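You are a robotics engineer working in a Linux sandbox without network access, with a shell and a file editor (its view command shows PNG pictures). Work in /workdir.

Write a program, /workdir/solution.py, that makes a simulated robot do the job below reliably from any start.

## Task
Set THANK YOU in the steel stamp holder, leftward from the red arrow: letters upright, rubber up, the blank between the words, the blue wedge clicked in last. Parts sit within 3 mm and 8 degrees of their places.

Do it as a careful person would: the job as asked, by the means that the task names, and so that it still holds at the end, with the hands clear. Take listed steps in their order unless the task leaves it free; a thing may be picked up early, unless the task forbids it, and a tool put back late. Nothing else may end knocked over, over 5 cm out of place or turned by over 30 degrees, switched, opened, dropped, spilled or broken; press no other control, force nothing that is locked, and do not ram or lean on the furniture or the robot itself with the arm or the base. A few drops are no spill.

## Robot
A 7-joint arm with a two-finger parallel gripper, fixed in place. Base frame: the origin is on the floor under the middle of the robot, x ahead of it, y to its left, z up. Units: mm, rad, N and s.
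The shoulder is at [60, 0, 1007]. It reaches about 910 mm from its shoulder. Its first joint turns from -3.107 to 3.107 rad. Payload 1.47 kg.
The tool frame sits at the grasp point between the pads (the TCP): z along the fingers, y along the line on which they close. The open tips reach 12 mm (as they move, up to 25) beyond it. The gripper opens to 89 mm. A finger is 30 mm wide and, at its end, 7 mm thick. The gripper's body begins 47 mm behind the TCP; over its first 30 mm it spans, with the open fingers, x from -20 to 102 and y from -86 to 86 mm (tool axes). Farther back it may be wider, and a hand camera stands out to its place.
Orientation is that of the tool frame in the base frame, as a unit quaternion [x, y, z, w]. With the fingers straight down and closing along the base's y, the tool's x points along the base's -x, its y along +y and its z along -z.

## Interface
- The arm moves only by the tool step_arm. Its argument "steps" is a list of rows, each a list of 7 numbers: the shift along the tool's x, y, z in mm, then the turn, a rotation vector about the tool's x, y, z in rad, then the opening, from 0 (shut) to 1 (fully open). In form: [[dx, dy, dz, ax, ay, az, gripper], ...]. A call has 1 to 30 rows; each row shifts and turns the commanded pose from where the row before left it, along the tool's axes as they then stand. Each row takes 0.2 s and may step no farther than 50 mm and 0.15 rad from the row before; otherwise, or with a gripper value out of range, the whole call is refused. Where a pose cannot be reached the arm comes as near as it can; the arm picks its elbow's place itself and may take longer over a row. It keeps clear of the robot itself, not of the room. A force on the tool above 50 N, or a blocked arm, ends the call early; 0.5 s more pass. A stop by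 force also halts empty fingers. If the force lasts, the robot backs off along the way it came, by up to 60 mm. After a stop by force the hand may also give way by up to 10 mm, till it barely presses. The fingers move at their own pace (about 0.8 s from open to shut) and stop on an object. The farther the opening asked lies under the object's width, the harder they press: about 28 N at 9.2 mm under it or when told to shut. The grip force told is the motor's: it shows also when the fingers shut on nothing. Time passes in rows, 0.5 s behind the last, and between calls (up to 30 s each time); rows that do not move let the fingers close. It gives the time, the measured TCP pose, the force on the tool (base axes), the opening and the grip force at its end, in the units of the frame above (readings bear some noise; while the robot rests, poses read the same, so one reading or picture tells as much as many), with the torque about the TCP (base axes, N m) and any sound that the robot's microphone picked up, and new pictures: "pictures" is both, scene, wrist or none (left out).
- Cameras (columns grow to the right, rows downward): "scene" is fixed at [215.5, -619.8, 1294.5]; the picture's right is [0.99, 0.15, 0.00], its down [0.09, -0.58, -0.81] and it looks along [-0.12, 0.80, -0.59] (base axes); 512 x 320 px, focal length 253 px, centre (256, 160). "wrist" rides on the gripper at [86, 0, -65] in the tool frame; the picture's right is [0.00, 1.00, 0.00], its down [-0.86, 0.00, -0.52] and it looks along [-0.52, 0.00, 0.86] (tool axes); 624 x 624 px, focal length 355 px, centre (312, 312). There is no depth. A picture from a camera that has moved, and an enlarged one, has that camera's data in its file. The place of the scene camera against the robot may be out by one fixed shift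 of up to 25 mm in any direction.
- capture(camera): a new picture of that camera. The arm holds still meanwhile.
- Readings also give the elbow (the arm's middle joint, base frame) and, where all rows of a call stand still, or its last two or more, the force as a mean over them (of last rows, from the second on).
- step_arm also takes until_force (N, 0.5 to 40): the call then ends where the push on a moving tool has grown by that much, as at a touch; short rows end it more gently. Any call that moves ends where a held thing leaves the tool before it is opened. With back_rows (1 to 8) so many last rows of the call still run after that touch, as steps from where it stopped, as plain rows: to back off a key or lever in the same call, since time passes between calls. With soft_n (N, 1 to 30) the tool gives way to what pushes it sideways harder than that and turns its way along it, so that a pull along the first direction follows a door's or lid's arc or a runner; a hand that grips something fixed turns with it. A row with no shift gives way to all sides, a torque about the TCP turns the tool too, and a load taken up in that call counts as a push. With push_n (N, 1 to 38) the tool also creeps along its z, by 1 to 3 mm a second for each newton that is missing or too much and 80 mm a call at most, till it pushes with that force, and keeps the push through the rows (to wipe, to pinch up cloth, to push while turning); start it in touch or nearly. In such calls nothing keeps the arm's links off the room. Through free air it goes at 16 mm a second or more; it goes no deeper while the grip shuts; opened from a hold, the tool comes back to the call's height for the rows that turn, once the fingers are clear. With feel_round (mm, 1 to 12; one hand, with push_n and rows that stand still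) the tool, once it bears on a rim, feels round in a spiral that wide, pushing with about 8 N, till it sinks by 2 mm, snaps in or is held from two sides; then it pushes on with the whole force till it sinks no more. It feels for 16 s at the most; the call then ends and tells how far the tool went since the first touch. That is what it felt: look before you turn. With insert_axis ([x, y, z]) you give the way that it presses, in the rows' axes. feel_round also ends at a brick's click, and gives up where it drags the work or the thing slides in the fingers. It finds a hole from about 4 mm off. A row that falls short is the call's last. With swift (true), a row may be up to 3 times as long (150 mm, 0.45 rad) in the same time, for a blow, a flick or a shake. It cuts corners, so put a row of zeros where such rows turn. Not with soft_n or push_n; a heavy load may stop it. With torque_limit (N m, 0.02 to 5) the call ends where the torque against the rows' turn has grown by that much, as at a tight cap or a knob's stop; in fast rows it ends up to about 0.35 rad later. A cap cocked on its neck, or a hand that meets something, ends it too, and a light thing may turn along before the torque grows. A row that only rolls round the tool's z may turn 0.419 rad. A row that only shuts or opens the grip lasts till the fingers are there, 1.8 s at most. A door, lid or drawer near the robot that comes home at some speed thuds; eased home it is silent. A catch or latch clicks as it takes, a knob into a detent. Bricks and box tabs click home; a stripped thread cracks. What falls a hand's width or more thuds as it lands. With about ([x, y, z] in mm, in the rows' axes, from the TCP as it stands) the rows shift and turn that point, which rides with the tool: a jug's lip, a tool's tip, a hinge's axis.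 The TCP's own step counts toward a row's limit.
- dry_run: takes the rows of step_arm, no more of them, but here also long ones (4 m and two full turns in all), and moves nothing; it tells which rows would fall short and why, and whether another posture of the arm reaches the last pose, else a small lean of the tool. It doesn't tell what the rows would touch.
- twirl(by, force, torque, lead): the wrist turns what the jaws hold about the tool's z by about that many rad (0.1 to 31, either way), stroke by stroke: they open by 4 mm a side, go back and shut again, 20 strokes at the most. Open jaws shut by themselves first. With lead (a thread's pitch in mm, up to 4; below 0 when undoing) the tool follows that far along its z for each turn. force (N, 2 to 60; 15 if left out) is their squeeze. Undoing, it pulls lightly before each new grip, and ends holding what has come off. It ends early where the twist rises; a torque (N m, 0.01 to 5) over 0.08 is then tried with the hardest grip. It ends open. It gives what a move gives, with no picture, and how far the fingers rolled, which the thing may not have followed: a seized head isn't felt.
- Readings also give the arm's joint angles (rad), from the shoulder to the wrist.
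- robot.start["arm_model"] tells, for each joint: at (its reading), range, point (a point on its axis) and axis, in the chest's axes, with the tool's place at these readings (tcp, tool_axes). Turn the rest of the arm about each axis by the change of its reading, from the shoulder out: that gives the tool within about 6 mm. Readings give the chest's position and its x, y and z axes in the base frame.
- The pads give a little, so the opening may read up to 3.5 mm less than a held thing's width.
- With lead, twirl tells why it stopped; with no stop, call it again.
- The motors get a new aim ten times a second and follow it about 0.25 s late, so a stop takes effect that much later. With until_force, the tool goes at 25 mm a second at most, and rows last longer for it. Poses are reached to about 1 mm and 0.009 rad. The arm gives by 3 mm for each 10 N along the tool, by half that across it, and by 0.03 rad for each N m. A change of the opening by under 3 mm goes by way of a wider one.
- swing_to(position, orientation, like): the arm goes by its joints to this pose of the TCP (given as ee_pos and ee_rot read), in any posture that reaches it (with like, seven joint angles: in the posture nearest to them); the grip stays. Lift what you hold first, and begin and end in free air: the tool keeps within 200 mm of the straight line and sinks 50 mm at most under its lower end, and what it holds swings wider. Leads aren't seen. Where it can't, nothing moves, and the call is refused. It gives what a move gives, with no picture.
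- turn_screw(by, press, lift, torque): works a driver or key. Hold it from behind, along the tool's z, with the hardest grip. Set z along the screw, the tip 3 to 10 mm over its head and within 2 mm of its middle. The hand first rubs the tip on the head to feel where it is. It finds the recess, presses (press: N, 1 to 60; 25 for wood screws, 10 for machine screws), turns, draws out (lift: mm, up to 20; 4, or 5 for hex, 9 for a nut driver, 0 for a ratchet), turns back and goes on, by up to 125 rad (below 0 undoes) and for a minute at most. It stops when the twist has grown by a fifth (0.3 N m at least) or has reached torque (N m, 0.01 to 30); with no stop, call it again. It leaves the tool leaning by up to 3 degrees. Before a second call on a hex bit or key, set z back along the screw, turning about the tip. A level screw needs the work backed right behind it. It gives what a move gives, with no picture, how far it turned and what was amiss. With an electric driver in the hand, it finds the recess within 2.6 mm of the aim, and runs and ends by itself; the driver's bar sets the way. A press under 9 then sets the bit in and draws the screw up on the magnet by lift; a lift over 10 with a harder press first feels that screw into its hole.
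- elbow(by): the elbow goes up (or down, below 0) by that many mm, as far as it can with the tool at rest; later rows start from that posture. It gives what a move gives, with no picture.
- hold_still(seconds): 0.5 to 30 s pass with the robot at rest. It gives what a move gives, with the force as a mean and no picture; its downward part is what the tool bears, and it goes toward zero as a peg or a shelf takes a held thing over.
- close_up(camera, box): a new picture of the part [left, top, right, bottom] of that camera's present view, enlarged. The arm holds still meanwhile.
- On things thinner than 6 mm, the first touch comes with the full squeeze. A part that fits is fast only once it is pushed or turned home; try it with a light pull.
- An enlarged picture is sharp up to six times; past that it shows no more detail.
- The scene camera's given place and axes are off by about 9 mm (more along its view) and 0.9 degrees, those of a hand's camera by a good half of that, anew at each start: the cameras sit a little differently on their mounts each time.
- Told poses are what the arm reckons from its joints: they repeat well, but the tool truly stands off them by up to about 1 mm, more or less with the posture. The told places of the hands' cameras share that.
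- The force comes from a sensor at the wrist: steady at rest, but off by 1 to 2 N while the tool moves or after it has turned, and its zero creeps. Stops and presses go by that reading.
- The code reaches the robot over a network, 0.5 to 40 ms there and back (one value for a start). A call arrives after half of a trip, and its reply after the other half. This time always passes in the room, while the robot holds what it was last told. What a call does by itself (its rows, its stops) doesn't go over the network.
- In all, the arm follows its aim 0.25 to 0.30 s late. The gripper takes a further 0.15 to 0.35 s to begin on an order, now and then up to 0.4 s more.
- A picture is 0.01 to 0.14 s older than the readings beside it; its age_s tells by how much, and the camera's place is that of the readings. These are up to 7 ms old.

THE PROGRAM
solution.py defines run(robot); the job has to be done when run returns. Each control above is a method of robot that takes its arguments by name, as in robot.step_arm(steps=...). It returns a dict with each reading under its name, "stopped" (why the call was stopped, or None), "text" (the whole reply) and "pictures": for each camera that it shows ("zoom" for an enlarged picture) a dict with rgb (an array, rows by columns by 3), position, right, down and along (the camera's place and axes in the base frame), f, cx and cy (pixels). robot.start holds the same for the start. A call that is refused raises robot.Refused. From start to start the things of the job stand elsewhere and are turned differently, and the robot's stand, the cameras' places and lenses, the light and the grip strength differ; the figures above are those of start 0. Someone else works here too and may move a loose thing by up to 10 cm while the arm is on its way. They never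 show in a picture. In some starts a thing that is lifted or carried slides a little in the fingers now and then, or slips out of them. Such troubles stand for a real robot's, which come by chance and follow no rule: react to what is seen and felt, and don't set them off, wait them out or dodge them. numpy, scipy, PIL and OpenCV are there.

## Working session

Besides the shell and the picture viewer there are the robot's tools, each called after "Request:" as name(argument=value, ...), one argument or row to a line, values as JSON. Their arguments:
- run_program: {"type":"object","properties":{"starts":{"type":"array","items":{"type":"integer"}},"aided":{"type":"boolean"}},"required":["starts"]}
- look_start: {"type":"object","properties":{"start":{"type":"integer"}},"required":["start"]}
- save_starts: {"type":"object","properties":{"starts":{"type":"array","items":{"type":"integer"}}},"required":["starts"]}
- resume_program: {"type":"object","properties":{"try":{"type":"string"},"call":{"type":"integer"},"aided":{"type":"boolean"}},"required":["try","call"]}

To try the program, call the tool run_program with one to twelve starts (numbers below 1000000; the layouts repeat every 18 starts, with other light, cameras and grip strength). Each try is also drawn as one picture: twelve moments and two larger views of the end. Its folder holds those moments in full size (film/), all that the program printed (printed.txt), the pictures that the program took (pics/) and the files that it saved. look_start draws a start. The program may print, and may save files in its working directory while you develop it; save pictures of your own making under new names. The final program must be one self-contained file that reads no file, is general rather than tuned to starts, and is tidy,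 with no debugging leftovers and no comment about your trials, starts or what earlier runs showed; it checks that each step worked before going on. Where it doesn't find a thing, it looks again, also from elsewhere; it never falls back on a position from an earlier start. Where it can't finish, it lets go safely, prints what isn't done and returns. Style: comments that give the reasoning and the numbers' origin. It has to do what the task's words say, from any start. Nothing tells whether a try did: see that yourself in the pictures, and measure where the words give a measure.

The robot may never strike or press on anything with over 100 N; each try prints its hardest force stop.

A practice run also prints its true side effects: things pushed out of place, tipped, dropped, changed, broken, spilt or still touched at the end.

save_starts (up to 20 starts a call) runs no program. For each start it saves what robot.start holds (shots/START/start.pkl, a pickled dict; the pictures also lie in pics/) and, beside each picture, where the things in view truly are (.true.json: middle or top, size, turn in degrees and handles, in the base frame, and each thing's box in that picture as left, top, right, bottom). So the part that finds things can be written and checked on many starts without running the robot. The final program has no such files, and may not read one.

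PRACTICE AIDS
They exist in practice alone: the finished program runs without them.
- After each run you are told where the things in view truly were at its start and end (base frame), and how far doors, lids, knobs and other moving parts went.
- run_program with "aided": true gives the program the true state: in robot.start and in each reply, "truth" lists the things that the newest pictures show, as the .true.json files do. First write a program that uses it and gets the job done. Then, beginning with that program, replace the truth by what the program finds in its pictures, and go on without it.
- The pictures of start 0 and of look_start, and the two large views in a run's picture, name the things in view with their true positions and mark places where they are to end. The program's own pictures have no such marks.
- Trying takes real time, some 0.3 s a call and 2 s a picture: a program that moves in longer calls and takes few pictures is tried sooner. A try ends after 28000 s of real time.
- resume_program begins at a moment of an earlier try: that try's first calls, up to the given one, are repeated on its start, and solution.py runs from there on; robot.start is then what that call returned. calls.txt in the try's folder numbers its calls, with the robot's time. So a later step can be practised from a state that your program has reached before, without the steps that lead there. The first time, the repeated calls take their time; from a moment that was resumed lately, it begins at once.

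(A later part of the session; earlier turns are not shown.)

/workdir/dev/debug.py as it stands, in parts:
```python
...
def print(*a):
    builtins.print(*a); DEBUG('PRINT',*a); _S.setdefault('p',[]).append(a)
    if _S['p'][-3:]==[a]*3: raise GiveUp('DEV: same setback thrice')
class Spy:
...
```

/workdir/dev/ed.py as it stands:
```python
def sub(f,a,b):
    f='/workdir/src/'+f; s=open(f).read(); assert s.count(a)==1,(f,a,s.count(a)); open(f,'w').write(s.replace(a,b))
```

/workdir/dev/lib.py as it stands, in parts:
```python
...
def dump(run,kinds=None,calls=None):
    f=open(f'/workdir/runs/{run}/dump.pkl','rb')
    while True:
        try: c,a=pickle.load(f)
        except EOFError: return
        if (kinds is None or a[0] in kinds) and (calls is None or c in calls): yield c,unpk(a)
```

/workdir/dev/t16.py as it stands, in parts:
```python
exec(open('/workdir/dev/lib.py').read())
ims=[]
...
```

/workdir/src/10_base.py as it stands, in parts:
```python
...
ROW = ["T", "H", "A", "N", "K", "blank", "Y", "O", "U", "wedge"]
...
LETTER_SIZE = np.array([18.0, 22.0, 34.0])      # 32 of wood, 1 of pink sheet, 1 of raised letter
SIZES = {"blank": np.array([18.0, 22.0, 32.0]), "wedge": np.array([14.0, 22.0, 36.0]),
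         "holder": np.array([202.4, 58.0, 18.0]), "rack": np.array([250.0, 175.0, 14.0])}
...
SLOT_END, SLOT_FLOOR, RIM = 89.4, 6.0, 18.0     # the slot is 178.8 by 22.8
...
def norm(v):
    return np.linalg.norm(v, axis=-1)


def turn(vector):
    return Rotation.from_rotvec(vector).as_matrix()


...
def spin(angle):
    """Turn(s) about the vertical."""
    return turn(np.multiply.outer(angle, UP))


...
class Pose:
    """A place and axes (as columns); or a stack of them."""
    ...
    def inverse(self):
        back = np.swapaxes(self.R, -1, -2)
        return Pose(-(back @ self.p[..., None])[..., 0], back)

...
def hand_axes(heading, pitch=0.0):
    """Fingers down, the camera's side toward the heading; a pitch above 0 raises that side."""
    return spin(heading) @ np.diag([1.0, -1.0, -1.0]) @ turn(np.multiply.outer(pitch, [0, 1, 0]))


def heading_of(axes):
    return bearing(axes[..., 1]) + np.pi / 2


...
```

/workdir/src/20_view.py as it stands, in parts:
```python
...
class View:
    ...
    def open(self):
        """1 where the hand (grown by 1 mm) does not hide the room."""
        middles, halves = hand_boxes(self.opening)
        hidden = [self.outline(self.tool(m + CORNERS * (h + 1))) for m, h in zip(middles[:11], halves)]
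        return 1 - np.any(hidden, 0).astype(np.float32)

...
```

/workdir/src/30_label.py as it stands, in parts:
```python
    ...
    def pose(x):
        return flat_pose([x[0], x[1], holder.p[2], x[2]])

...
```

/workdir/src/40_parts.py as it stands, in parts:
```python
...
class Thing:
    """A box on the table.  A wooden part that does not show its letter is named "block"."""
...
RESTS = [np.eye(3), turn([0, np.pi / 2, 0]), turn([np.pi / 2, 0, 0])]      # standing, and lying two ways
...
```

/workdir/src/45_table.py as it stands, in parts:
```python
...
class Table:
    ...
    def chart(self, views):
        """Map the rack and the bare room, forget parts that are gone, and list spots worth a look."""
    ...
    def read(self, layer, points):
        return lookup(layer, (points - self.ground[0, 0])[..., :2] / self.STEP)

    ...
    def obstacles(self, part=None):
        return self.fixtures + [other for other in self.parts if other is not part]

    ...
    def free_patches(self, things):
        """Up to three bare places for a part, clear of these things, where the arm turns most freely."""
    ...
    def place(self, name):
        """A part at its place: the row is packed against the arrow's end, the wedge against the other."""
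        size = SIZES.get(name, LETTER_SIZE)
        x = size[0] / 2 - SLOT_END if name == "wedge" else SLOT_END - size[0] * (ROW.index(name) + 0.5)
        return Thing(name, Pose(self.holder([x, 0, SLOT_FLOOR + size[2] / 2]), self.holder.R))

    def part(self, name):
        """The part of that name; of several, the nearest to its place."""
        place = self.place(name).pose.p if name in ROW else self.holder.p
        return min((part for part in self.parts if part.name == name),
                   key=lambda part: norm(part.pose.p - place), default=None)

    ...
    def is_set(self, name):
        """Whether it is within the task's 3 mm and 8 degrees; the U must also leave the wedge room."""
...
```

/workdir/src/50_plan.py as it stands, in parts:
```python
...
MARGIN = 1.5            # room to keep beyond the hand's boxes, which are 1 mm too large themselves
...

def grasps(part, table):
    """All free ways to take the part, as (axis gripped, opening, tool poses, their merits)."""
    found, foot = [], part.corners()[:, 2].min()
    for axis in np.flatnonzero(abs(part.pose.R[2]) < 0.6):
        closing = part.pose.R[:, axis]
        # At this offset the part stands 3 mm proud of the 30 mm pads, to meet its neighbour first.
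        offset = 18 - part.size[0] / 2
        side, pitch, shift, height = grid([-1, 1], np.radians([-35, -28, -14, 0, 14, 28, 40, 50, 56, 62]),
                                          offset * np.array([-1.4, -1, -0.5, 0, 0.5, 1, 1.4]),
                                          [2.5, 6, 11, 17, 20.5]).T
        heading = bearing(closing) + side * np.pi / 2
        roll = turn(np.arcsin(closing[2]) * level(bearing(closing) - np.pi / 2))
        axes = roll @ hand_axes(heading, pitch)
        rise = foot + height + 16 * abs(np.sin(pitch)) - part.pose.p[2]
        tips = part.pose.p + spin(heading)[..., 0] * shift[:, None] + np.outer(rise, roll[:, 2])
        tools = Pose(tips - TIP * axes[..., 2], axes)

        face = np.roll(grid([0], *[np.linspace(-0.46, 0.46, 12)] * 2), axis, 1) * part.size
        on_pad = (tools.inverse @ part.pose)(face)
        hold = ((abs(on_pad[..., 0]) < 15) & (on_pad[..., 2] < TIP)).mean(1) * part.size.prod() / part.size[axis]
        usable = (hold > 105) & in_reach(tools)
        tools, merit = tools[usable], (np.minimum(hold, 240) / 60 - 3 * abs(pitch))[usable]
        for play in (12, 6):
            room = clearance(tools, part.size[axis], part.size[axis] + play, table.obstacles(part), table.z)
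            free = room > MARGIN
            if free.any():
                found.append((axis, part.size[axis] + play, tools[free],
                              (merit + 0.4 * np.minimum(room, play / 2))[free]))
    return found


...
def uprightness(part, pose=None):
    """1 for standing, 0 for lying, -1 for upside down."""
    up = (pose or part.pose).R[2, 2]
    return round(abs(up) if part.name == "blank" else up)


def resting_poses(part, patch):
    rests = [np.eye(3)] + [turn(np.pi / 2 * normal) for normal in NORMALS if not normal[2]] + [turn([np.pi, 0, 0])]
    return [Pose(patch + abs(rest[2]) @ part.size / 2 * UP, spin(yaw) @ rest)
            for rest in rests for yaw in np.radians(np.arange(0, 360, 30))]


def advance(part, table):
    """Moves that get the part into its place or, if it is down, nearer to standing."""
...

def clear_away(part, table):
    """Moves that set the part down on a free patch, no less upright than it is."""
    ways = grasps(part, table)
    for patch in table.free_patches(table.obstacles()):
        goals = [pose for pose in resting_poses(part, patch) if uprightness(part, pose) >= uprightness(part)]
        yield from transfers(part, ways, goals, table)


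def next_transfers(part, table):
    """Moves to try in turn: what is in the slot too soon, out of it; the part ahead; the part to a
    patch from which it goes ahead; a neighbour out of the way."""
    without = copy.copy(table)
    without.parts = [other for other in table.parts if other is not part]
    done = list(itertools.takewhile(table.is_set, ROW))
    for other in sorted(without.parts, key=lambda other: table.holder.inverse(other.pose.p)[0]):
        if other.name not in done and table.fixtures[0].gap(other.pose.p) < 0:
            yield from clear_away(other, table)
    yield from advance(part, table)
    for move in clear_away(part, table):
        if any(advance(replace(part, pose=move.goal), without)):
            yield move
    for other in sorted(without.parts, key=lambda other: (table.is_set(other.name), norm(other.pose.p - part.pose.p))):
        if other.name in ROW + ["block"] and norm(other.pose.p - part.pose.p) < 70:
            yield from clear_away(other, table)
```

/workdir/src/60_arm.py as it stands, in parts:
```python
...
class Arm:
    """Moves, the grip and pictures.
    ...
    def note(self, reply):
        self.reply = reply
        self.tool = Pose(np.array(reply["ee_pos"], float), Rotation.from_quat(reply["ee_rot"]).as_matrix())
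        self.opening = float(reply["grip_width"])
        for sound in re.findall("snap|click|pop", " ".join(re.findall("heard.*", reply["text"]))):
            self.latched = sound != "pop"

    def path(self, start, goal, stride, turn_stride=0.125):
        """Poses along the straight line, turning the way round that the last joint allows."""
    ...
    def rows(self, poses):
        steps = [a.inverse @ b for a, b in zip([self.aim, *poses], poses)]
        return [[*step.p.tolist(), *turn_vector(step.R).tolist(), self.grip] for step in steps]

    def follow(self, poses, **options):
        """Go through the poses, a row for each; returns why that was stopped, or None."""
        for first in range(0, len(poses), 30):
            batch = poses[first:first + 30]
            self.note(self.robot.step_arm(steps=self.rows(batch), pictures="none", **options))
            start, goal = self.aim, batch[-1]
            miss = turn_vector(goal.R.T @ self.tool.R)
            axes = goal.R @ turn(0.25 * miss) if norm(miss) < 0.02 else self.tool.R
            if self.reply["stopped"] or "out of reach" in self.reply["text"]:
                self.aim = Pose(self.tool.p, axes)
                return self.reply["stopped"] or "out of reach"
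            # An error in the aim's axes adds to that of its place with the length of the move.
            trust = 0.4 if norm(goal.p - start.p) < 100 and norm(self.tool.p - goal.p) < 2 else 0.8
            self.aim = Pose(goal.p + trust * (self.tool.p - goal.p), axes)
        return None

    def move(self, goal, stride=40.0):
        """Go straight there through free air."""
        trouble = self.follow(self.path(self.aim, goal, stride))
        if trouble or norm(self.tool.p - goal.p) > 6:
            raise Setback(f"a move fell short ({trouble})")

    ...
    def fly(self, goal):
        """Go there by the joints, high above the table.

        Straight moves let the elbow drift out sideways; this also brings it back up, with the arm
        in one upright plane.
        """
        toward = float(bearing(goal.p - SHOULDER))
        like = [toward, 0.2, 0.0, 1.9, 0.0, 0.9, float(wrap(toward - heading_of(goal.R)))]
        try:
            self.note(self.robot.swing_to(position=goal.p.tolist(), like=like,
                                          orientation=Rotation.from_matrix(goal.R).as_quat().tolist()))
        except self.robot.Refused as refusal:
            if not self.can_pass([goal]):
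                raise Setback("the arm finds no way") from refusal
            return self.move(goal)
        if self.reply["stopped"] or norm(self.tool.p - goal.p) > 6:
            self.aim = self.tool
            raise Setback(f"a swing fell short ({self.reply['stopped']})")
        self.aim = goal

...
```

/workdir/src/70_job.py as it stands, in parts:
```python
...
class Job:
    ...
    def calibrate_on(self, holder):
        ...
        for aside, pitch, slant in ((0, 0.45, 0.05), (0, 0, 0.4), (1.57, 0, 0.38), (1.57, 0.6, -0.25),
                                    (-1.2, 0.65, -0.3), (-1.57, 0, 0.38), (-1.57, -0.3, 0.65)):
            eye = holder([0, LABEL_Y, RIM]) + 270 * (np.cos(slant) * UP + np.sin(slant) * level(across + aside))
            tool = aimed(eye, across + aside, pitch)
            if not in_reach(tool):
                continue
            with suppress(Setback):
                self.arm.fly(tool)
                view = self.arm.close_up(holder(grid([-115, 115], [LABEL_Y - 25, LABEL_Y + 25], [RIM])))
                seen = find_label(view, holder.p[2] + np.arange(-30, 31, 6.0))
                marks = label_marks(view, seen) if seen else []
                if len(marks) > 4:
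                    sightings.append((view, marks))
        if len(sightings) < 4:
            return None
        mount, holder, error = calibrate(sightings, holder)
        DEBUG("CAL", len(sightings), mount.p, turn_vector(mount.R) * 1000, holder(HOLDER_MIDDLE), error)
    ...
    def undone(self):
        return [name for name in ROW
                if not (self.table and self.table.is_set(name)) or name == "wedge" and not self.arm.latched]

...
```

View /workdir/runs/037_start115/film.png

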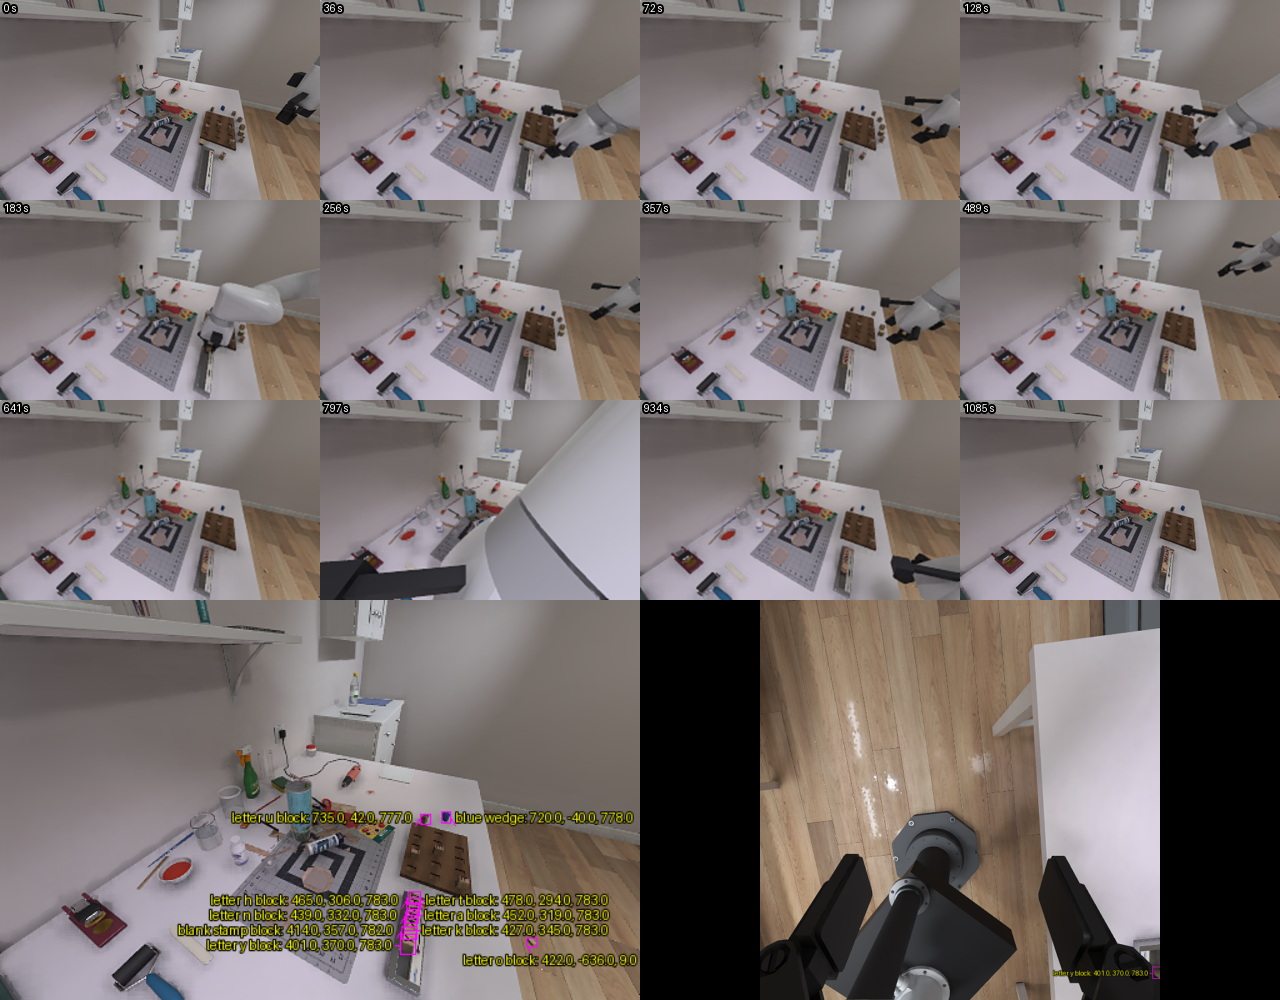

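```bash
cd /workdir && cat runs/037_start115/printed.txt; awk '{print $1,$2,$4}' runs/037_start115/calls.txt | tr '\n' ';' | sed 's/step_arm/s/g; s/swing_to/w/g; s/close_up/z/g; s/capture/c/g; s/dry_run/d/g' | cut -c1-4200
```

```text
Looking again: a move fell short (stopped in row 13: the held thing left the tool; the commanded pose is now the measured one).
Looking again: O is not found.
Looking again: O is not found.
Looking again: O is not found.
Looking again: O is not found.
Looking again: O is not found.
Looking again: O is not found.
Looking again: O is not found.
Not finished: too many steps failed.  Not set: O, U, wedge.
1 3.5 w;2 3.5 c;3 5.9 w;4 5.9 z;5 7.7 w;6 7.7 z;7 10.3 w;8 10.3 z;9 11.9 w;10 12.0 z;11 17.6 w;12 17.6 z;13 19.4 w;14 19.4 z;15 20.9 w;16 21.0 z;17 21.9 s;18 24.2 w;19 24.2 c;20 25.7 w;21 25.7 c;22 27.0 w;23 27.1 c;24 29.2 w;25 29.2 c;26 30.5 w;27 30.5 c;28 33.5 w;29 33.5 z;30 36.3 w;31 36.3 z;32 39.2 w;33 39.2 z;34 40.9 w;35 40.9 z;36 43.1 w;37 43.1 z;38 44.7 w;39 44.7 z;40 48.5 w;41 48.5 z;42 50.1 w;43 50.1 z;44 52.8 w;45 52.8 z;46 54.6 w;47 54.6 z;48 56.9 w;49 56.9 z;50 58.4 w;51 58.4 z;52 60.2 w;53 60.2 z;54 62.1 w;55 62.1 z;56 64.7 w;57 64.7 z;58 66.4 w;59 66.4 z;60 68.1 w;61 68.1 z;62 70.1 w;63 70.1 z;64 72.4 w;65 72.4 z;66 73.9 w;67 73.9 z;68 75.8 w;69 75.8 z;70 77.4 w;71 77.4 z;72 79.8 w;73 79.8 z;74 81.5 w;75 81.5 z;76 83.1 w;77 83.1 z;78 84.6 w;79 84.6 z;80 86.4 w;81 86.4 z;82 87.9 w;83 88.0 z;84 90.1 w;85 91.6 s;86 91.6 z;87 95.0 s;88 96.4 s;89 97.9 s;90 99.3 s;91 99.3 d;92 103.3 s;93 103.3 z;94 103.3 z;95 104.6 s;96 107.2 s;97 108.1 s;98 114.0 s;99 114.7 s;100 117.6 s;101 118.9 s;102 120.7 s;103 122.2 s;104 124.2 w;105 124.2 z;106 126.4 w;107 126.4 z;108 128.2 w;109 128.2 z;110 130.4 w;111 130.4 z;112 133.7 w;113 135.2 s;114 135.2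 z;115 138.7 s;116 140.2 s;117 141.8 s;118 143.2 s;119 143.2 d;120 145.3 s;121 149.3 s;122 149.3 z;123 152.9 s;124 156.0 s;125 157.4 s;126 159.6 s;127 161.1 s;128 163.6 w;129 163.6 z;130 165.8 w;131 165.8 z;132 168.0 w;133 169.5 s;134 169.5 z;135 172.9 s;136 174.5 s;137 176.1 s;138 177.4 s;139 177.4 d;140 181.2 s;141 181.2 z;142 181.2 z;143 183.3 s;144 185.9 s;145 186.9 s;146 192.9 s;147 193.6 s;148 196.7 s;149 198.2 s;150 199.6 s;151 201.4 s;152 202.9 s;153 204.7 w;154 204.7 z;155 206.8 w;156 206.9 z;157 209.9 w;158 210.0 z;159 211.5 w;160 211.5 z;161 214.3 w;162 215.8 s;163 215.8 z;164 219.4 s;165 220.8 s;166 222.3 s;167 223.7 s;168 223.7 d;169 226.5 s;170 226.5 z;171 226.5 z;172 228.5 s;173 231.1 s;174 232.0 s;175 237.9 s;176 238.7 s;177 241.9 s;178 243.2 s;179 245.0 s;180 246.5 s;181 248.4 w;182 248.4 z;183 250.6 w;184 250.6 z;185 254.2 w;186 254.3 z;187 256.0 w;188 256.0 z;189 260.3 w;190 261.9 s;191 261.9 z;192 265.4 s;193 266.7 s;194 268.3 s;195 269.6 s;196 271.0 s;197 272.3 s;198 273.7 s;199 275.1 s;200 276.4 s;201 277.8 s;202 279.1 s;203 280.1 s;204 280.1 d;205 286.1 s;206 286.1 z;207 286.1 z;208 287.9 s;209 290.4 s;210 291.4 s;211 297.3 s;212 298.1 s;213 301.3 s;214 302.6 s;215 304.4 s;216 305.9 s;217 307.8 w;218 307.8 z;219 309.9 w;220 309.9 z;221 314.1 w;222 314.1 z;223 316.6 w;224 316.6 z;225 319.2 w;226 320.7 s;227 320.7 z;228 324.2 s;229 325.7 s;230 327.3 s;231 328.6 s;232 328.6 d;233 333.4 s;234 333.4 z;235 333.4 z;236 335.2 s;237 337.6 s;238 338.5 s;239 344.5 s;240 345.3 s;241 348.1 s;242 349.5 s;243 351.2 s;244 352.8 s;245 354.7 w;246 354.7 z;247 356.9 w;248 356.9 z;249 361.5 w;250 361.5 z;251 363.0 w;252 363.0 z;253 367.3 w;254 368.8 s;255 368.8 z;256 372.3 s;257 373.8 s;258 375.4 s;259 376.7 s;260 376.7 d;261 379.3 s;262 379.3 z;263 379.4 z;264 381.2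 s;265 383.7 s;266 384.7 s;267 390.6 s;268 391.3 s;269 394.3 s;270 395.9 s;271 397.6 s;272 399.1 s;273 402.1 w;274 402.1 z;275 404.2 w;276 404.2 z;277 409.5 w;278 409.5 z;279 411.1 w;280 411.1 z;281 413.7 w;282 415.2 s;283 415.2 z;284 418.7 s;285 420.2 s;286 421.8 s;287 423.2 s;288 423.2 d;289 429.1 s;290 429.1 z;291 429.2 z;292 431.1 s;293 433.5 s;294 434.4 s;295 440.2 s;296 440.9 s;297 443.7 s;298 445.3 s;299 447.0 s;300 449.0 s;301 450.5 s;302 453.4 w;303 453.4 z;304 455.5 w;305 455.5 z;306 460.4 w;307 460.4 z;308 462.1 w;309 462.1 z;310 464.4 w;311 466.0 s;312 466.0 z;313 469.5 s;314 471.0 s;315 472.6 s;316 473.9 s;317 474.0 d;318 477.0 s;319 477.8 s;320 479.3 s;321 482.0 w;322 482.0 c;323 484.1 w;324 484.1 c;325 485.5 w;326 485.6 c;327 487.7 w;328 487.7 c;329 489.0 w;330 489.0 c;331 491.8 w;332 491.8 z;333 494.7 w;334 494.7 z;335 499.7 w;336 499.7 z;337 502.0 w;338 502.0 z;339 506.3 w;340 506.3 z;341 508.0 w;342 508.0 z;343 512.4 w;344 512.4 z;345 514.0 w;346 514.0 z;347 517.1 w;348 517.1 z;349 518.5 w;350 518.5 z;351 520.8 w;352 520.9 z;353 523.0 w;354 523.0 z;355 525.9 w;356 526.0 z;357 528.1 w;358 528.1 z;359 529.4 w;360 529.4 z;361 530.8 w;362 530.8 z;363 533.6 w;364 533.6 z;365 534.9 w;366 534.9 z;367 536.9 w;3
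```

```bash
cd /workdir && cat > solution.py <<'E'
def run(robot):
    print(robot.start["text"][:700])
    r=robot.capture(camera="wrist")
    r=robot.capture(camera="scene")
    for t in r.get("truth",[]):
        if " o " in t["name"] or 'table' in t['name'] or 'rack' in t['name']: print(t)
E
```

```text
(no output)
```

Request:
resume_program(
  try="037_start115",
  call=318,
  aided=true,
)

```text
start 115: the program ran to its end; ended at 477 s after 2 calls; force stops 0; side effects: type o on the floor; picture: runs/040_start115/film.png
truly, at the start (base frame, mm): letter t block middle [432.0, 239.0, 777.0], turned -157.0 degrees; letter h block middle [528.0, 281.0, 769.0], turned 129.0 degrees; letter a block middle [471.0, 69.0, 777.0], turned 23.0 degrees; letter n block middle [543.0, 77.0, 785.0], turned -45.0 degrees; letter k block middle [590.0, -55.0, 777.0], turned 92.0 degrees; blank stamp block middle [504.0, 37.0, 776.0], turned -42.0 degrees; letter y block middle [650.0, -69.0, 777.0], turned 129.0 degrees; letter o block middle [535.0, -10.0, 777.0], turned -29.0 degrees; letter u block middle [735.0, 42.0, 777.0], turned -159.0 degrees; blue wedge middle [720.0, -40.0, 778.0], turned 79.0 degrees; letter f block middle [475.0, 144.0, 785.0], turned -45.0 degrees; letter e block middle [587.0, 120.0, 785.0], turned -45.0 degrees; steel stamp holder middle [417.0, 347.0, 769.0], turned -45.0 degrees; letter l block middle [597.0, 198.0, 785.0], turned -45.0 degrees; letter stamp rack middle [587.0, 120.0, 767.0], turned -45.0 degrees
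truly, at the end (base frame, mm): letter t block middle [478.0, 294.0, 783.0], turned -45.0 degrees; letter h block middle [465.0, 306.0, 783.0], turned -45.0 degrees; letter a block middle [452.0, 319.0, 783.0], turned -45.0 degrees; letter n block middle [439.0, 332.0, 783.0], turned 135.0 degrees; letter k block middle [427.0, 345.0, 783.0], turned -45.0 degrees; blank stamp block middle [414.0, 357.0, 782.0], turned -45.0 degrees; letter y block middle [401.0, 370.0, 783.0], turned -45.0 degrees; letter u block middle [735.0, 42.0, 777.0], turned -159.0 degrees; letter f block middle [475.0, 144.0, 785.0], turned -45.0 degrees; letter e block middle [587.0, 120.0, 785.0], turned -45.0 degrees; letter stamp rack middle [587.0, 120.0, 767.0], turned -45.0 degrees; letter l block middle [597.0, 198.0, 785.0], turned -45.0 degrees; steel stamp holder middle [417.0, 347.0, 769.0], turned -45.0 degrees; printed box card middle [752.0, 229.0, 762.0], turned -63.0 degrees; inner tile bottom flap middle [596.0, 467.0, 763.0], turned to 12.1 degrees (shut 180.0, open 0.0); dyed paper strip middle [774.0, 342.0, 765.0], its own corners [[765.0, 305.0, 768.0], [782.0, 301.0, 770.0], [784.0, 381.0, 762.0], [784.0, 381.0, 762.0]], 100% lying open
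truly, parts that move: inner tile bottom flap turns from 180 (shut) to 0 (open) degrees: 12.1 at the start, 12.1 to 12.1 on the way, 12.1 at the end; inner tile left flap turns from 180 (shut) to 0 (open) degrees: 16.1 at the start, 16.1 to 16.1 on the way, 16.1 at the end; outer tile bottom flap turns from 180 (shut) to 0 (open) degrees: 10.1 at the start, 10.1 to 10.1 on the way, 10.1 at the end; outer tile left flap turns from 180 (shut) to 0 (open) degrees: 9.1 at the start, 9.1 to 9.1 on the way, 9.1 at the end
time: 477.0
ee_pos: [482.7, 139.4, 868.2]
ee_rot: [0.916, 0.402, 0.001, 0.0]
wrist_force: [0.2, 0.7, -0.2]
ft_torque: [-0.08, 0.03, 0.0]
grip_width: 0.0
grip_force: 20.7
joint angles: [0.094, 0.056, 0.225, 2.283, -0.017, 0.803, -0.497]
elbow: [126.0, 18.1, 1297.1]
joints allow a turn about the tool's z of: [3.491, -2.443]
chest position: [0.0, 0.4, 1007.1]
chest axes: [[1.0, 0.0001, 0.0], [-0.0001, 1.0, -0.0001], [0.0, 0.0001, 1.0]]
heard: thud, thud
stopped in row 13: the held thing left the tool; the commanded pose is now the measured one
{'name': 'letter stamp rack', 'centre': [587.0, 120.0, 767.0], 'size': [250.0, 175.0, 14.0], 'yaw': -45.0, 'tilt': 0, 'foot_top_z': [760.0, 774.0]}
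```

```bash
cd /workdir && for f in $(grep -l "left the tool" runs/*/dbg.txt); do python3 - $f <<'E'
import sys,re
L=open(sys.argv[1]).read().splitlines()
for i,l in enumerate(L):
    if 'STOP' in l and 'left the tool' in l:
        mv=[m for m in L[:i] if ' MOVE ' in m]
        if not mv: continue
        name=mv[-1].split()[2]
        tr=[m for m in L[i:i+400] if 'true' in m and ('block' in m or 'wedge' in m)][:1]
        heard=[m for m in L[i:i+3] if 'heard' in m]
        print(sys.argv[1][5:-8],l[:38],name,mv[-1].split()[0],heard,tr)
E
done
```

```text
016_start6 [195] STOP step_arm stopped in row 15: K [186] [] ['[195]    true letter k block 612.00 240.00 791.00 -87.00 0']
017_start6 [354] STOP step_arm stopped in row 12: wedge [344] [] ['[354]    true blue wedge 383.00 508.00 767.00 -57.00 90']
017_start6 [415] STOP step_arm stopped in row 18: wedge [406] [] ['[415]    true blue wedge 415.00 366.00 778.00 -8.00 0']
018_start6 [53] STOP step_arm stopped in row 12:  wedge [43] [] ['[53]    true blue wedge 378.00 508.00 767.00 -134.00 90']
021_start19 [90] STOP step_arm stopped in row 11:  T [81] [] ['[90]    true letter t block 627.00 135.00 783.00 11.00 90']
021_start19 [138] STOP step_arm stopped in row 8:  block [129] [] ['[138]    true letter t block 600.00 145.00 785.00 151.00 90']
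023_start26 [180] STOP step_arm stopped in row 4:  N [173] [] ['[180]    true letter n block 751.00 -19.00 777.00 140.00 0']
023_start26 [181] STOP step_arm stopped in row 1:  N [173] [] ['[223]    true letter n block 751.00 -19.00 792.00 140.00 0']
023_start26 [311] STOP step_arm stopped in row 11: Y [302] [] ['[311]    true letter t block 467.00 410.00 783.00 -45.00 0']
034_start35 [172] STOP step_arm stopped in row 22: N [155] [] ['[172]    true letter n block 421.00 179.00 791.00 59.00 0']
034_start35 [377] STOP step_arm stopped in row 12: U [368] [] ['[377]    true letter u block 442.00 74.00 791.00 -138.00 0']
035_start39 [319] STOP step_arm stopped in row 20: O [310] [] ['[319]    true letter o block 520.00 262.00 777.00 -51.00 0']
035_start39 [352] STOP step_arm stopped in row 3:  O [343] [] ['[352]    true letter o block 520.00 260.00 777.00 -51.00 0']
```

```bash
cd /workdir && cat > dev/slip.py <<'E'

def run(robot):
    robot=Spy(robot)
    arm=Arm(robot); arm.grip=0.0
    builtins.print(arm.tool.p, heading_of(arm.tool.R), arm.opening, arm.reply['grip_force'])
    goal=Pose(np.array([482.7,139.4,868.2]),Rotation.from_quat([0.916, 0.402, 0.001, 0.0]).as_matrix())
    poses=arm.path(arm.aim,goal,30)
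    builtins.print(len(poses))
    for i in range(0,len(poses),3):
        r=robot.step_arm(steps=arm.rows(poses[i:i+3]),pictures='wrist'); arm.note(r); arm.aim=arm.tool
        builtins.print(i,r['time'],arm.tool.p,arm.opening,r['stopped'],re.findall('heard.*',r['text']),[(t['centre'],t['tilt']) for t in r['truth'] if ' o ' in t['name']])
E
cat src/*.py dev/debug.py dev/slip.py > solution.py
```

```text
(no output)
```

Request:
resume_program(
  try="037_start115",
  call=317,
  aided=true,
)

```text
start 115: the program ran to its end; ended at 479 s after 5 calls; force stops 0; side effects: type o is still touched; picture: runs/041_start115/film.png
truly, at the start (base frame, mm): letter t block middle [432.0, 239.0, 777.0], turned -157.0 degrees; letter h block middle [528.0, 281.0, 769.0], turned 129.0 degrees; letter a block middle [471.0, 69.0, 777.0], turned 23.0 degrees; letter n block middle [543.0, 77.0, 785.0], turned -45.0 degrees; letter k block middle [590.0, -55.0, 777.0], turned 92.0 degrees; blank stamp block middle [504.0, 37.0, 776.0], turned -42.0 degrees; letter y block middle [650.0, -69.0, 777.0], turned 129.0 degrees; letter o block middle [535.0, -10.0, 777.0], turned -29.0 degrees; letter u block middle [735.0, 42.0, 777.0], turned -159.0 degrees; blue wedge middle [720.0, -40.0, 778.0], turned 79.0 degrees; letter f block middle [475.0, 144.0, 785.0], turned -45.0 degrees; letter e block middle [587.0, 120.0, 785.0], turned -45.0 degrees; steel stamp holder middle [417.0, 347.0, 769.0], turned -45.0 degrees; letter l block middle [597.0, 198.0, 785.0], turned -45.0 degrees; letter stamp rack middle [587.0, 120.0, 767.0], turned -45.0 degrees
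truly, at the end (base frame, mm): letter t block middle [478.0, 294.0, 783.0], turned -45.0 degrees; letter h block middle [465.0, 306.0, 783.0], turned -45.0 degrees; letter a block middle [452.0, 319.0, 783.0], turned -45.0 degrees; letter n block middle [439.0, 332.0, 783.0], turned 135.0 degrees; letter k block middle [427.0, 345.0, 783.0], turned -45.0 degrees; blank stamp block middle [414.0, 357.0, 782.0], turned -45.0 degrees; letter y block middle [401.0, 370.0, 783.0], turned -45.0 degrees; letter o block middle [475.0, 133.0, 843.0], turned 47.0 degrees; letter u block middle [735.0, 42.0, 777.0], turned -159.0 degrees; letter f block middle [475.0, 144.0, 785.0], turned -45.0 degrees; letter e block middle [587.0, 120.0, 785.0], turned -45.0 degrees; letter stamp rack middle [587.0, 120.0, 767.0], turned -45.0 degrees; letter l block middle [597.0, 198.0, 785.0], turned -45.0 degrees; steel stamp holder middle [417.0, 347.0, 769.0], turned -45.0 degrees; printed box card middle [752.0, 229.0, 762.0], turned -63.0 degrees; inner tile bottom flap middle [596.0, 467.0, 763.0], turned to 12.1 degrees (shut 180.0, open 0.0)
truly, parts that move: inner tile bottom flap turns from 180 (shut) to 0 (open) degrees: 12.1 at the start, 12.1 to 12.1 on the way, 12.1 at the end; inner tile left flap turns from 180 (shut) to 0 (open) degrees: 16.1 at the start, 16.1 to 16.1 on the way, 16.1 at the end; outer tile bottom flap turns from 180 (shut) to 0 (open) degrees: 10.1 at the start, 10.1 to 10.1 on the way, 10.1 at the end; outer tile left flap turns from 180 (shut) to 0 (open) degrees: 9.1 at the start, 9.1 to 9.1 on the way, 9.1 at the end
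[543.8 -16.6 863.6] -0.5011119099907866 22.0 25.3
12
0 475.1 [529.9  19.3 864.4] 22.0 None [] [([520.0, 22.0, 840.0], 0)]
3 476.5 [513.2  61.  865.3] 22.0 None [] [([503.0, 60.0, 841.0], 0)]
6 477.7 [496.  103.9 867. ] 22.0 None [] [([487.0, 100.0, 841.0], 1)]
9 478.9 [482.5 139.5 868.8] 22.0 None [] [([475.0, 133.0, 843.0], 1)]
```

```bash
cd /workdir && cat > dev/slip.py <<'E'

def run(robot):
    robot=Spy(robot)
    arm=Arm(robot); arm.grip=0.0
    builtins.print(arm.tool.p, heading_of(arm.tool.R), arm.opening, arm.reply['grip_force'])
    mid=Pose(np.array([482.7,139.4,868.2]),Rotation.from_quat([0.916, 0.402, 0.001, 0.0]).as_matrix())
    k=(3*np.pi/4-heading_of(arm.tool.R))/(heading_of(mid.R)-heading_of(arm.tool.R))
    goal=Pose(arm.tool.p+k*(mid.p-arm.tool.p),hand_axes(3*np.pi/4))
    poses=arm.path(arm.aim,goal,30)
    builtins.print(len(poses),goal.p)
    r=robot.step_arm(steps=arm.rows(poses),pictures='both'); arm.note(r); arm.aim=arm.tool
    for i in range(3):
        builtins.print(r['time'],arm.tool.p,arm.opening,r['stopped'],re.findall('heard.*',r['text']),[(t['centre'],t['tilt']) for t in r['truth'] if ' o ' in t['name']])
        r=robot.step_arm(steps=[[0]*7],pictures='both')
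E
cat src/*.py dev/debug.py dev/slip.py > solution.py
```

```text
(no output)
```

Request:
resume_program(
  try="037_start115",
  call=317,
  aided=true,
)

```text
start 115: the program ran to its end; ended at 482 s after 5 calls; force stops 0; side effects: type o is still touched; picture: runs/042_start115/film.png
truly, at the start (base frame, mm): letter t block middle [432.0, 239.0, 777.0], turned -157.0 degrees; letter h block middle [528.0, 281.0, 769.0], turned 129.0 degrees; letter a block middle [471.0, 69.0, 777.0], turned 23.0 degrees; letter n block middle [543.0, 77.0, 785.0], turned -45.0 degrees; letter k block middle [590.0, -55.0, 777.0], turned 92.0 degrees; blank stamp block middle [504.0, 37.0, 776.0], turned -42.0 degrees; letter y block middle [650.0, -69.0, 777.0], turned 129.0 degrees; letter o block middle [535.0, -10.0, 777.0], turned -29.0 degrees; letter u block middle [735.0, 42.0, 777.0], turned -159.0 degrees; blue wedge middle [720.0, -40.0, 778.0], turned 79.0 degrees; letter f block middle [475.0, 144.0, 785.0], turned -45.0 degrees; letter e block middle [587.0, 120.0, 785.0], turned -45.0 degrees; steel stamp holder middle [417.0, 347.0, 769.0], turned -45.0 degrees; letter l block middle [597.0, 198.0, 785.0], turned -45.0 degrees; letter stamp rack middle [587.0, 120.0, 767.0], turned -45.0 degrees
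truly, at the end (base frame, mm): letter t block middle [478.0, 294.0, 783.0], turned -45.0 degrees; letter h block middle [465.0, 306.0, 783.0], turned -45.0 degrees; letter a block middle [452.0, 319.0, 783.0], turned -45.0 degrees; letter n block middle [439.0, 332.0, 783.0], turned 135.0 degrees; letter k block middle [427.0, 345.0, 783.0], turned -45.0 degrees; blank stamp block middle [414.0, 357.0, 782.0], turned -45.0 degrees; letter y block middle [401.0, 370.0, 783.0], turned -45.0 degrees; letter o block middle [418.0, 312.0, 850.0], turned 135.0 degrees; letter u block middle [735.0, 42.0, 777.0], turned -159.0 degrees; blue wedge middle [720.0, -40.0, 778.0], turned 79.0 degrees; steel stamp holder middle [417.0, 347.0, 769.0], turned -45.0 degrees; letter l block middle [597.0, 198.0, 785.0], turned -45.0 degrees; inner tile bottom flap middle [596.0, 467.0, 763.0], turned to 12.1 degrees (shut 180.0, open 0.0); letter e block middle [587.0, 120.0, 785.0], turned -45.0 degrees; letter stamp rack middle [587.0, 120.0, 767.0], turned -45.0 degrees; inner tile left flap middle [598.0, 517.0, 763.0], turned to 16.1 degrees (shut 180.0, open 0.0)
truly, parts that move: inner tile bottom flap turns from 180 (shut) to 0 (open) degrees: 12.1 at the start, 12.1 to 12.1 on the way, 12.1 at the end; inner tile left flap turns from 180 (shut) to 0 (open) degrees: 16.1 at the start, 16.1 to 16.1 on the way, 16.1 at the end
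[543.8 -16.6 863.6] -0.5011119099907866 22.0 25.3
24 [412.36 318.99 873.5 ]
479.4 [411.4 319.  873.8] 22.0 None [] [([417.0, 312.0, 850.0], 0)]
480.1 [411.4 319.  873.8] 22.0 None [] [([418.0, 312.0, 850.0], 0)]
480.9 [411.4 319.  873.8] 22.0 None [] [([418.0, 312.0, 850.0], 0)]
```

```bash
cd /workdir && cat > solution.py <<'E'
def run(robot):
    print(robot.start["ee_pos"],robot.start["grip_width"],robot.start["stopped"])
E
grep -m1 "letter t block" runs/021_start19/dbg.txt; grep "\[81\] MOVE" runs/021_start19/dbg.txt;  grep -m1 "letter n block" runs/034_start35/dbg.txt; grep -m1 "letter u block" runs/034_start35/dbg.txt; sed -n 88,91p runs/021_start19/calls.txt; sed -n 170,173p runs/034_start35/calls.txt
```

```text
[1]    true letter t block 617.00 101.00 777.00 126.00 0
[81] MOVE T True 22.00 34.00 0.00 [-4.5  0.  28.7] [478.66 434.44 782.65]
[1]    true letter n block 472.00 76.00 785.00 -45.00 0
[1]    true letter u block 485.00 -21.00 777.00 -177.00 0
88 102.2 s step_arm
89 102.2 s dry_run
90 104.8 s step_arm
91 105.8 s step_arm
170 242.8 s step_arm
171 242.8 s dry_run
172 247.6 s step_arm
173 249.2 s step_arm
```

Request:
resume_program(
  try="021_start19",
  call=90,
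)

```text
start 19: the program ran to its end; ended at 105 s after 0 calls; force stops 0; side effects: none; picture: runs/043_start19/film.png
truly, at the start (base frame, mm): letter t block middle [617.0, 101.0, 777.0], turned 126.0 degrees; letter h block middle [346.0, 349.0, 777.0], turned -21.0 degrees; letter a block middle [506.0, 155.0, 777.0], turned 67.0 degrees; letter n block middle [464.0, 203.0, 777.0], turned -132.0 degrees; letter k block middle [450.0, 249.0, 777.0], turned 90.0 degrees; blank stamp block middle [553.0, 296.0, 784.0], turned -45.0 degrees; letter y block middle [562.0, 109.0, 777.0], turned -144.0 degrees; letter o block middle [521.0, 397.0, 777.0], turned -50.0 degrees; letter u block middle [727.0, 203.0, 777.0], turned -65.0 degrees; blue wedge middle [712.0, 115.0, 778.0], turned -151.0 degrees; letter f block middle [475.0, 286.0, 785.0], turned -45.0 degrees; letter e block middle [587.0, 262.0, 785.0], turned -45.0 degrees; letter stamp rack middle [587.0, 262.0, 767.0], turned -45.0 degrees
truly, at the end (base frame, mm): letter t block middle [627.0, 135.0, 783.0], turned 11.0 degrees; letter h block middle [346.0, 349.0, 777.0], turned -21.0 degrees; letter a block middle [506.0, 155.0, 777.0], turned 67.0 degrees; letter n block middle [464.0, 203.0, 777.0], turned -132.0 degrees; letter k block middle [450.0, 249.0, 777.0], turned 90.0 degrees; blank stamp block middle [553.0, 296.0, 784.0], turned -45.0 degrees; letter y block middle [562.0, 109.0, 777.0], turned -144.0 degrees; letter o block middle [521.0, 397.0, 777.0], turned -50.0 degrees; letter u block middle [727.0, 203.0, 777.0], turned -65.0 degrees; blue wedge middle [712.0, 115.0, 778.0], turned -151.0 degrees; letter e block middle [587.0, 262.0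, 785.0], turned -45.0 degrees; letter stamp rack middle [587.0, 262.0, 767.0], turned -45.0 degrees; letter f block middle [475.0, 286.0, 785.0], turned -45.0 degrees; letter l block middle [597.0, 340.0, 785.0], turned -45.0 degrees; printed box card middle [752.0, 370.0, 762.0], turned -63.0 degrees; steel stamp holder middle [417.0, 488.0, 769.0], turned -45.0 degrees
[570.5, 196.8, 870.9] 0.0 stopped in row 11: the held thing left the tool; the commanded pose is now the measured one
```

Request:
resume_program(
  try="034_start35",
  call=172,
)

```text
start 35: the program ran to its end; ended at 248 s after 0 calls; force stops 0; side effects: none; picture: runs/044_start35/film.png
truly, at the start (base frame, mm): letter t block middle [350.0, 97.0, 777.0], turned 180.0 degrees; letter h block middle [741.0, 12.0, 777.0], turned -53.0 degrees; letter a block middle [681.0, 28.0, 777.0], turned 136.0 degrees; letter n block middle [472.0, 76.0, 785.0], turned -45.0 degrees; letter k block middle [616.0, -17.0, 777.0], turned -38.0 degrees; blank stamp block middle [482.0, 154.0, 784.0], turned -45.0 degrees; letter y block middle [345.0, 260.0, 777.0], turned -60.0 degrees; letter o block middle [492.0, 232.0, 785.0], turned -45.0 degrees; letter u block middle [485.0, -21.0, 777.0], turned -177.0 degrees; blue wedge middle [584.0, 52.0, 786.0], turned -45.0 degrees; letter l block middle [526.0, 198.0, 785.0], turned -45.0 degrees; steel stamp holder middle [346.0, 346.0, 769.0], turned -45.0 degrees; letter f block middle [404.0, 144.0, 785.0], turned -45.0 degrees; letter e block middle [516.0, 120.0, 785.0], turned -45.0 degrees; inner tile bottom flap middle [526.0, 467.0, 763.0], turned to 12.1 degrees (shut 180.0, open 0.0); letter stamp rack middle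 [516.0, 120.0, 767.0], turned -45.0 degrees
truly, at the end (base frame, mm): letter t block middle [407.0, 293.0, 783.0], turned -45.0 degrees; letter h block middle [394.0, 306.0, 783.0], turned 135.0 degrees; letter a block middle [381.0, 319.0, 783.0], turned -45.0 degrees; letter n block middle [421.0, 179.0, 791.0], turned 59.0 degrees; letter k block middle [616.0, -17.0, 777.0], turned -38.0 degrees; blank stamp block middle [482.0, 154.0, 784.0], turned -45.0 degrees; letter y block middle [345.0, 260.0, 777.0], turned -60.0 degrees; letter o block middle [492.0, 232.0, 785.0], turned -45.0 degrees; letter u block middle [485.0, -21.0, 777.0], turned -177.0 degrees; blue wedge middle [584.0, 52.0, 786.0], turned -45.0 degrees; letter f block middle [404.0, 144.0, 785.0], turned -45.0 degrees; letter l block middle [526.0, 198.0, 785.0], turned -45.0 degrees; letter e block middle [516.0, 120.0, 785.0], turned -45.0 degrees; steel stamp holder middle [346.0, 346.0, 769.0], turned -45.0 degrees; letter stamp rack middle [516.0, 120.0, 767.0], turned -45.0 degrees; printed box card middle [681.0, 229.0, 762.0], turned -63.0 degrees
truly, parts that move: inner tile bottom flap turns from 180 (shut) to 0 (open) degrees: 12.1 at the start, 12.1 to 12.1 on the way, 12.1 at the end; inner tile left flap turns from 180 (shut) to 0 (open) degrees: 16.1 at the start, 16.1 to 16.1 on the way, 16.1 at the end; outer tile bottom flap turns from 180 (shut) to 0 (open) degrees: 10.1 at the start, 10.1 to 10.1 on the way, 10.1 at the end
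[409.9, 219.8, 875.5] 0.0 stopped in row 22: the held thing left the tool; the commanded pose is now the measured one
```

```bash
cd /workdir && cat dev/ed.py && python3 - <<'E'
exec(open('dev/ed.py').read())
sub('50_plan.py','''    """Moves that set the part down on a free patch, no less upright than it is."""
    ways = grasps(part, table)
    for patch in table.free_patches(table.obstacles()):
        goals = [pose for pose in resting_poses(part, patch) if uprightness(part, pose) >= uprightness(part)]
''','''    """Moves that set the part down on a free patch; first those that leave it standing."""
    ways = grasps(part, table)
    for upright, patch in itertools.product((1, 0, -1), table.free_patches(table.obstacles())):
        goals = [pose for pose in resting_poses(part, patch) if uprightness(part, pose) == upright]
''')
sub('50_plan.py','''    patch from which it goes ahead; a neighbour out of the way."""''','''    patch where it can be read or from which it goes ahead; a neighbour out of the way."""''')
sub('50_plan.py','''        if any(advance(replace(part, pose=move.goal), without)):
''','''        there = replace(part, pose=move.goal)
        if part.name == "block" and uprightness(there) == 1 or any(advance(there, without)):
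''')
E
cat > dev/fuzz.py <<'E'
exec(open('/workdir/dev/lib.py').read())
DEBUG=lambda *a:None
import collections
run=sys.argv[1]
c,a=next(dump(run,['MAP'])); table=a[1]; table.chart(a[2])
H=table.holder
print('holder',H.p)
def case(kind,name,n,rng):
    size=SIZES.get(name,LETTER_SIZE); x0=SLOT_END-18*n   # free end of the row
    def put(R,gap,y,floor):
        e=abs(R)@size/2
        return H@Pose(np.array([max(x0-gap-e[0],-SLOT_END+e[0]),y,floor+e[2]]),R)
    flip=turn([np.pi*rng.integers(2),0,0]); half=spin(np.pi*rng.integers(2)); gap=rng.choice([0,3,10,30]); q=spin(np.pi/2)
    if kind=='long18': return put(half@turn([0,np.pi/2,0]),gap,0,6)
    if kind=='long22': return put(half@turn([0,np.pi/2,0])@q,gap,rng.uniform(-2,2),6)
    if kind=='across': s=rng.choice([-1,1]); return put(turn([s*rng.uniform(.3,1.1),0,0])@flip@(q if rng.random()<.3 else half),gap,-s*5,7)
    if kind=='along': return put(turn([0,rng.uniform(.2,1.2),0])@flip@half,0,0,6)
    if kind=='turned': return put(q@half@flip,gap,0,6)
    if kind=='head': return put(half@turn([np.pi,0,0]),gap,0,6)
    if kind=='rimlie': return put(spin(rng.uniform(0,6.3))@RESTS[rng.integers(1,3)],gap,rng.uniform(-25,12),18)
    if kind=='rimstand': return put(spin(rng.uniform(0,6.3))@flip,gap,rng.uniform(-25,12),18)
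    if kind=='label':
        R=spin(rng.normal(0,.15))@half@RESTS[rng.integers(0,2)]; return put(R,-rng.uniform(0,18*n+1),-11.4-(abs(R)@size/2)[1]-rng.uniform(0,5),18)
    if kind=='beside':
        R=spin(rng.choice([0,np.pi/2,rng.uniform(0,3)]))@half@RESTS[rng.integers(0,3)]; e=(abs(R)@size/2)[1]; return put(R,-rng.uniform(0,18*n+1),rng.choice([-34-e,24+e]),0)
    if kind=='leanout':
        s=rng.choice([-1,1]); R=turn([s*rng.uniform(.3,1.1),0,0])@flip@(q if rng.random()<.5 else half); return put(R,-rng.uniform(0,18*n+1),24+13 if s>0 else -34-13,0)
rng=np.random.default_rng(1)
for kind in sys.argv[2:] or 'long18 long22 across along turned head rimlie rimstand label beside leanout'.split():
    res=collections.Counter()
    for i in range(24):
        n=rng.integers(0,10); name=ROW[n] if ROW[n]=='wedge' else 'block'
        if kind.startswith('long') and n>7 or kind=='along' and n>7 or kind=='turned' and n>8: continue
        table.parts=[table.place(m) for m in ROW[:n]]
        p=Thing(name,case(kind,name,n,rng)); table.parts.append(p)
        m=next(next_transfers(p,table),None)
        res['NONE' if not m else 'own' if m.part is p else 'other']+=1
        if not m: print('  ',kind,name,n,H.inverse(p.pose.p),p.pose.R[2],len(grasps(p,table)))
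    print(kind,dict(res),flush=True)
E
python3 dev/fuzz.py 039_start112
```

```text
def sub(f,a,b):
    f='/workdir/src/'+f; s=open(f).read(); assert s.count(a)==1,(f,a,s.count(a)); open(f,'w').write(s.replace(a,b))
holder [526.82 315.2  760.05]
   long18 block 0 [42.4  0.  15. ] [-1.  0.  0.] 0
   long18 block 0 [62.4  0.  15. ] [-1.  0.  0.] 0
long18 {'other': 17, 'NONE': 2}
long22 {'own': 16}
   across block 7 [-48.6   -5.    25.85] [-0.    0.81 -0.58] 0
   across wedge 9 [-78.4   -5.    26.17] [-0.47 -0.   -0.88] 0
   across wedge 9 [-82.4    5.    26.73] [ 0.   -0.79  0.61] 0
   across block 7 [-48.6    5.    26.58] [ 0.   -0.74  0.67] 0
   across block 4 [ 5.4 -5.  26.3] [ 0.   -0.77  0.64] 0
   across block 5 [-11.6   -5.    24.39] [0.8 0.  0.6] 0
   across block 4 [ 5.4  -5.   26.94] [ 0.   -0.39  0.92] 0
   across block 6 [-29.6    5.    23.24] [ 0.87  0.   -0.5 ] 0
   across block 5 [-14.6   -5.    25.97] [-0.61 -0.   -0.79] 0
   across block 7 [-48.6    5.    27.24] [-0.    0.52  0.86] 0
   across block 4 [ 5.4  -5.   27.15] [ 0.   -0.46  0.89] 0
across {'other': 4, 'NONE': 11, 'own': 9}
along {'own': 21}
turned {'own': 20}
head {'own': 24}
rimlie {'own': 24}
rimstand {'own': 24}
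label {'own': 24}
beside {'own': 24}
leanout {'own': 24}
```

```bash
cd /workdir && python3 - <<'E'
exec(open('dev/ed.py').read())
sub('50_plan.py','def grasps(part, table):','def grasps(part, table, margin=MARGIN):')
sub('50_plan.py','abs(part.pose.R[2]) < 0.6)','abs(part.pose.R[2]) < 0.75)')
sub('50_plan.py','[2.5, 6, 11, 17, 20.5]).T','[2.5, 6, 11, 12.6, 17, 20.5, 25, 29]).T')
sub('50_plan.py','free = room > MARGIN','free = room > margin')
sub('50_plan.py','''def clear_away(part, table):
    """Moves that set the part down on a free patch; first those that leave it standing."""
    ways = grasps(part, table)''','''def clear_away(part, table, margin=MARGIN):
    """Moves that set the part down on a free patch; first those that leave it standing."""
    ways = grasps(part, table, margin)''')
sub('50_plan.py','''    for other in sorted(without.parts, key=lambda other: (table.is_set(other.name), norm(other.pose.p - part.pose.p))):
        if other.name in ROW + ["block"] and norm(other.pose.p - part.pose.p) < 70:
            yield from clear_away(other, table)
''','''    near = [other for other in sorted(table.parts, key=lambda other: norm(other.pose.p - part.pose.p))
            if other.name in ROW + ["block"] and norm(other.pose.p - part.pose.p) < 70]
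    for other in near[1:]:
        if other.name not in done:
            yield from clear_away(other, table)
    # The last resort: with no room to spare, and even if part of the row has to be undone.
    for other in near:
        yield from clear_away(other, table, margin=0)
''')
E
time python3 dev/fuzz.py 039_start112 long18 across across
```

```text
holder [526.82 315.2  760.05]
long18 {'own': 19}
   across block 4 [ 3.4   5.   25.65] [-0.67 -0.    0.74] 0
   across block 7 [-55.6    5.    26.47] [ 0.   -0.75 -0.66] 0
across {'own': 19, 'other': 3, 'NONE': 2}
   across block 5 [-14.6   -5.    23.53] [-0.85 -0.   -0.52] 0
   across block 5 [-12.6   -5.    26.27] [-0.    0.77 -0.63] 0
   across block 5 [-11.6    5.    25.54] [-0.69 -0.    0.73] 0
across {'own': 20, 'other': 1, 'NONE': 3}
real	0m19.926s
user	0m19.937s
sys	0m0.180s
```

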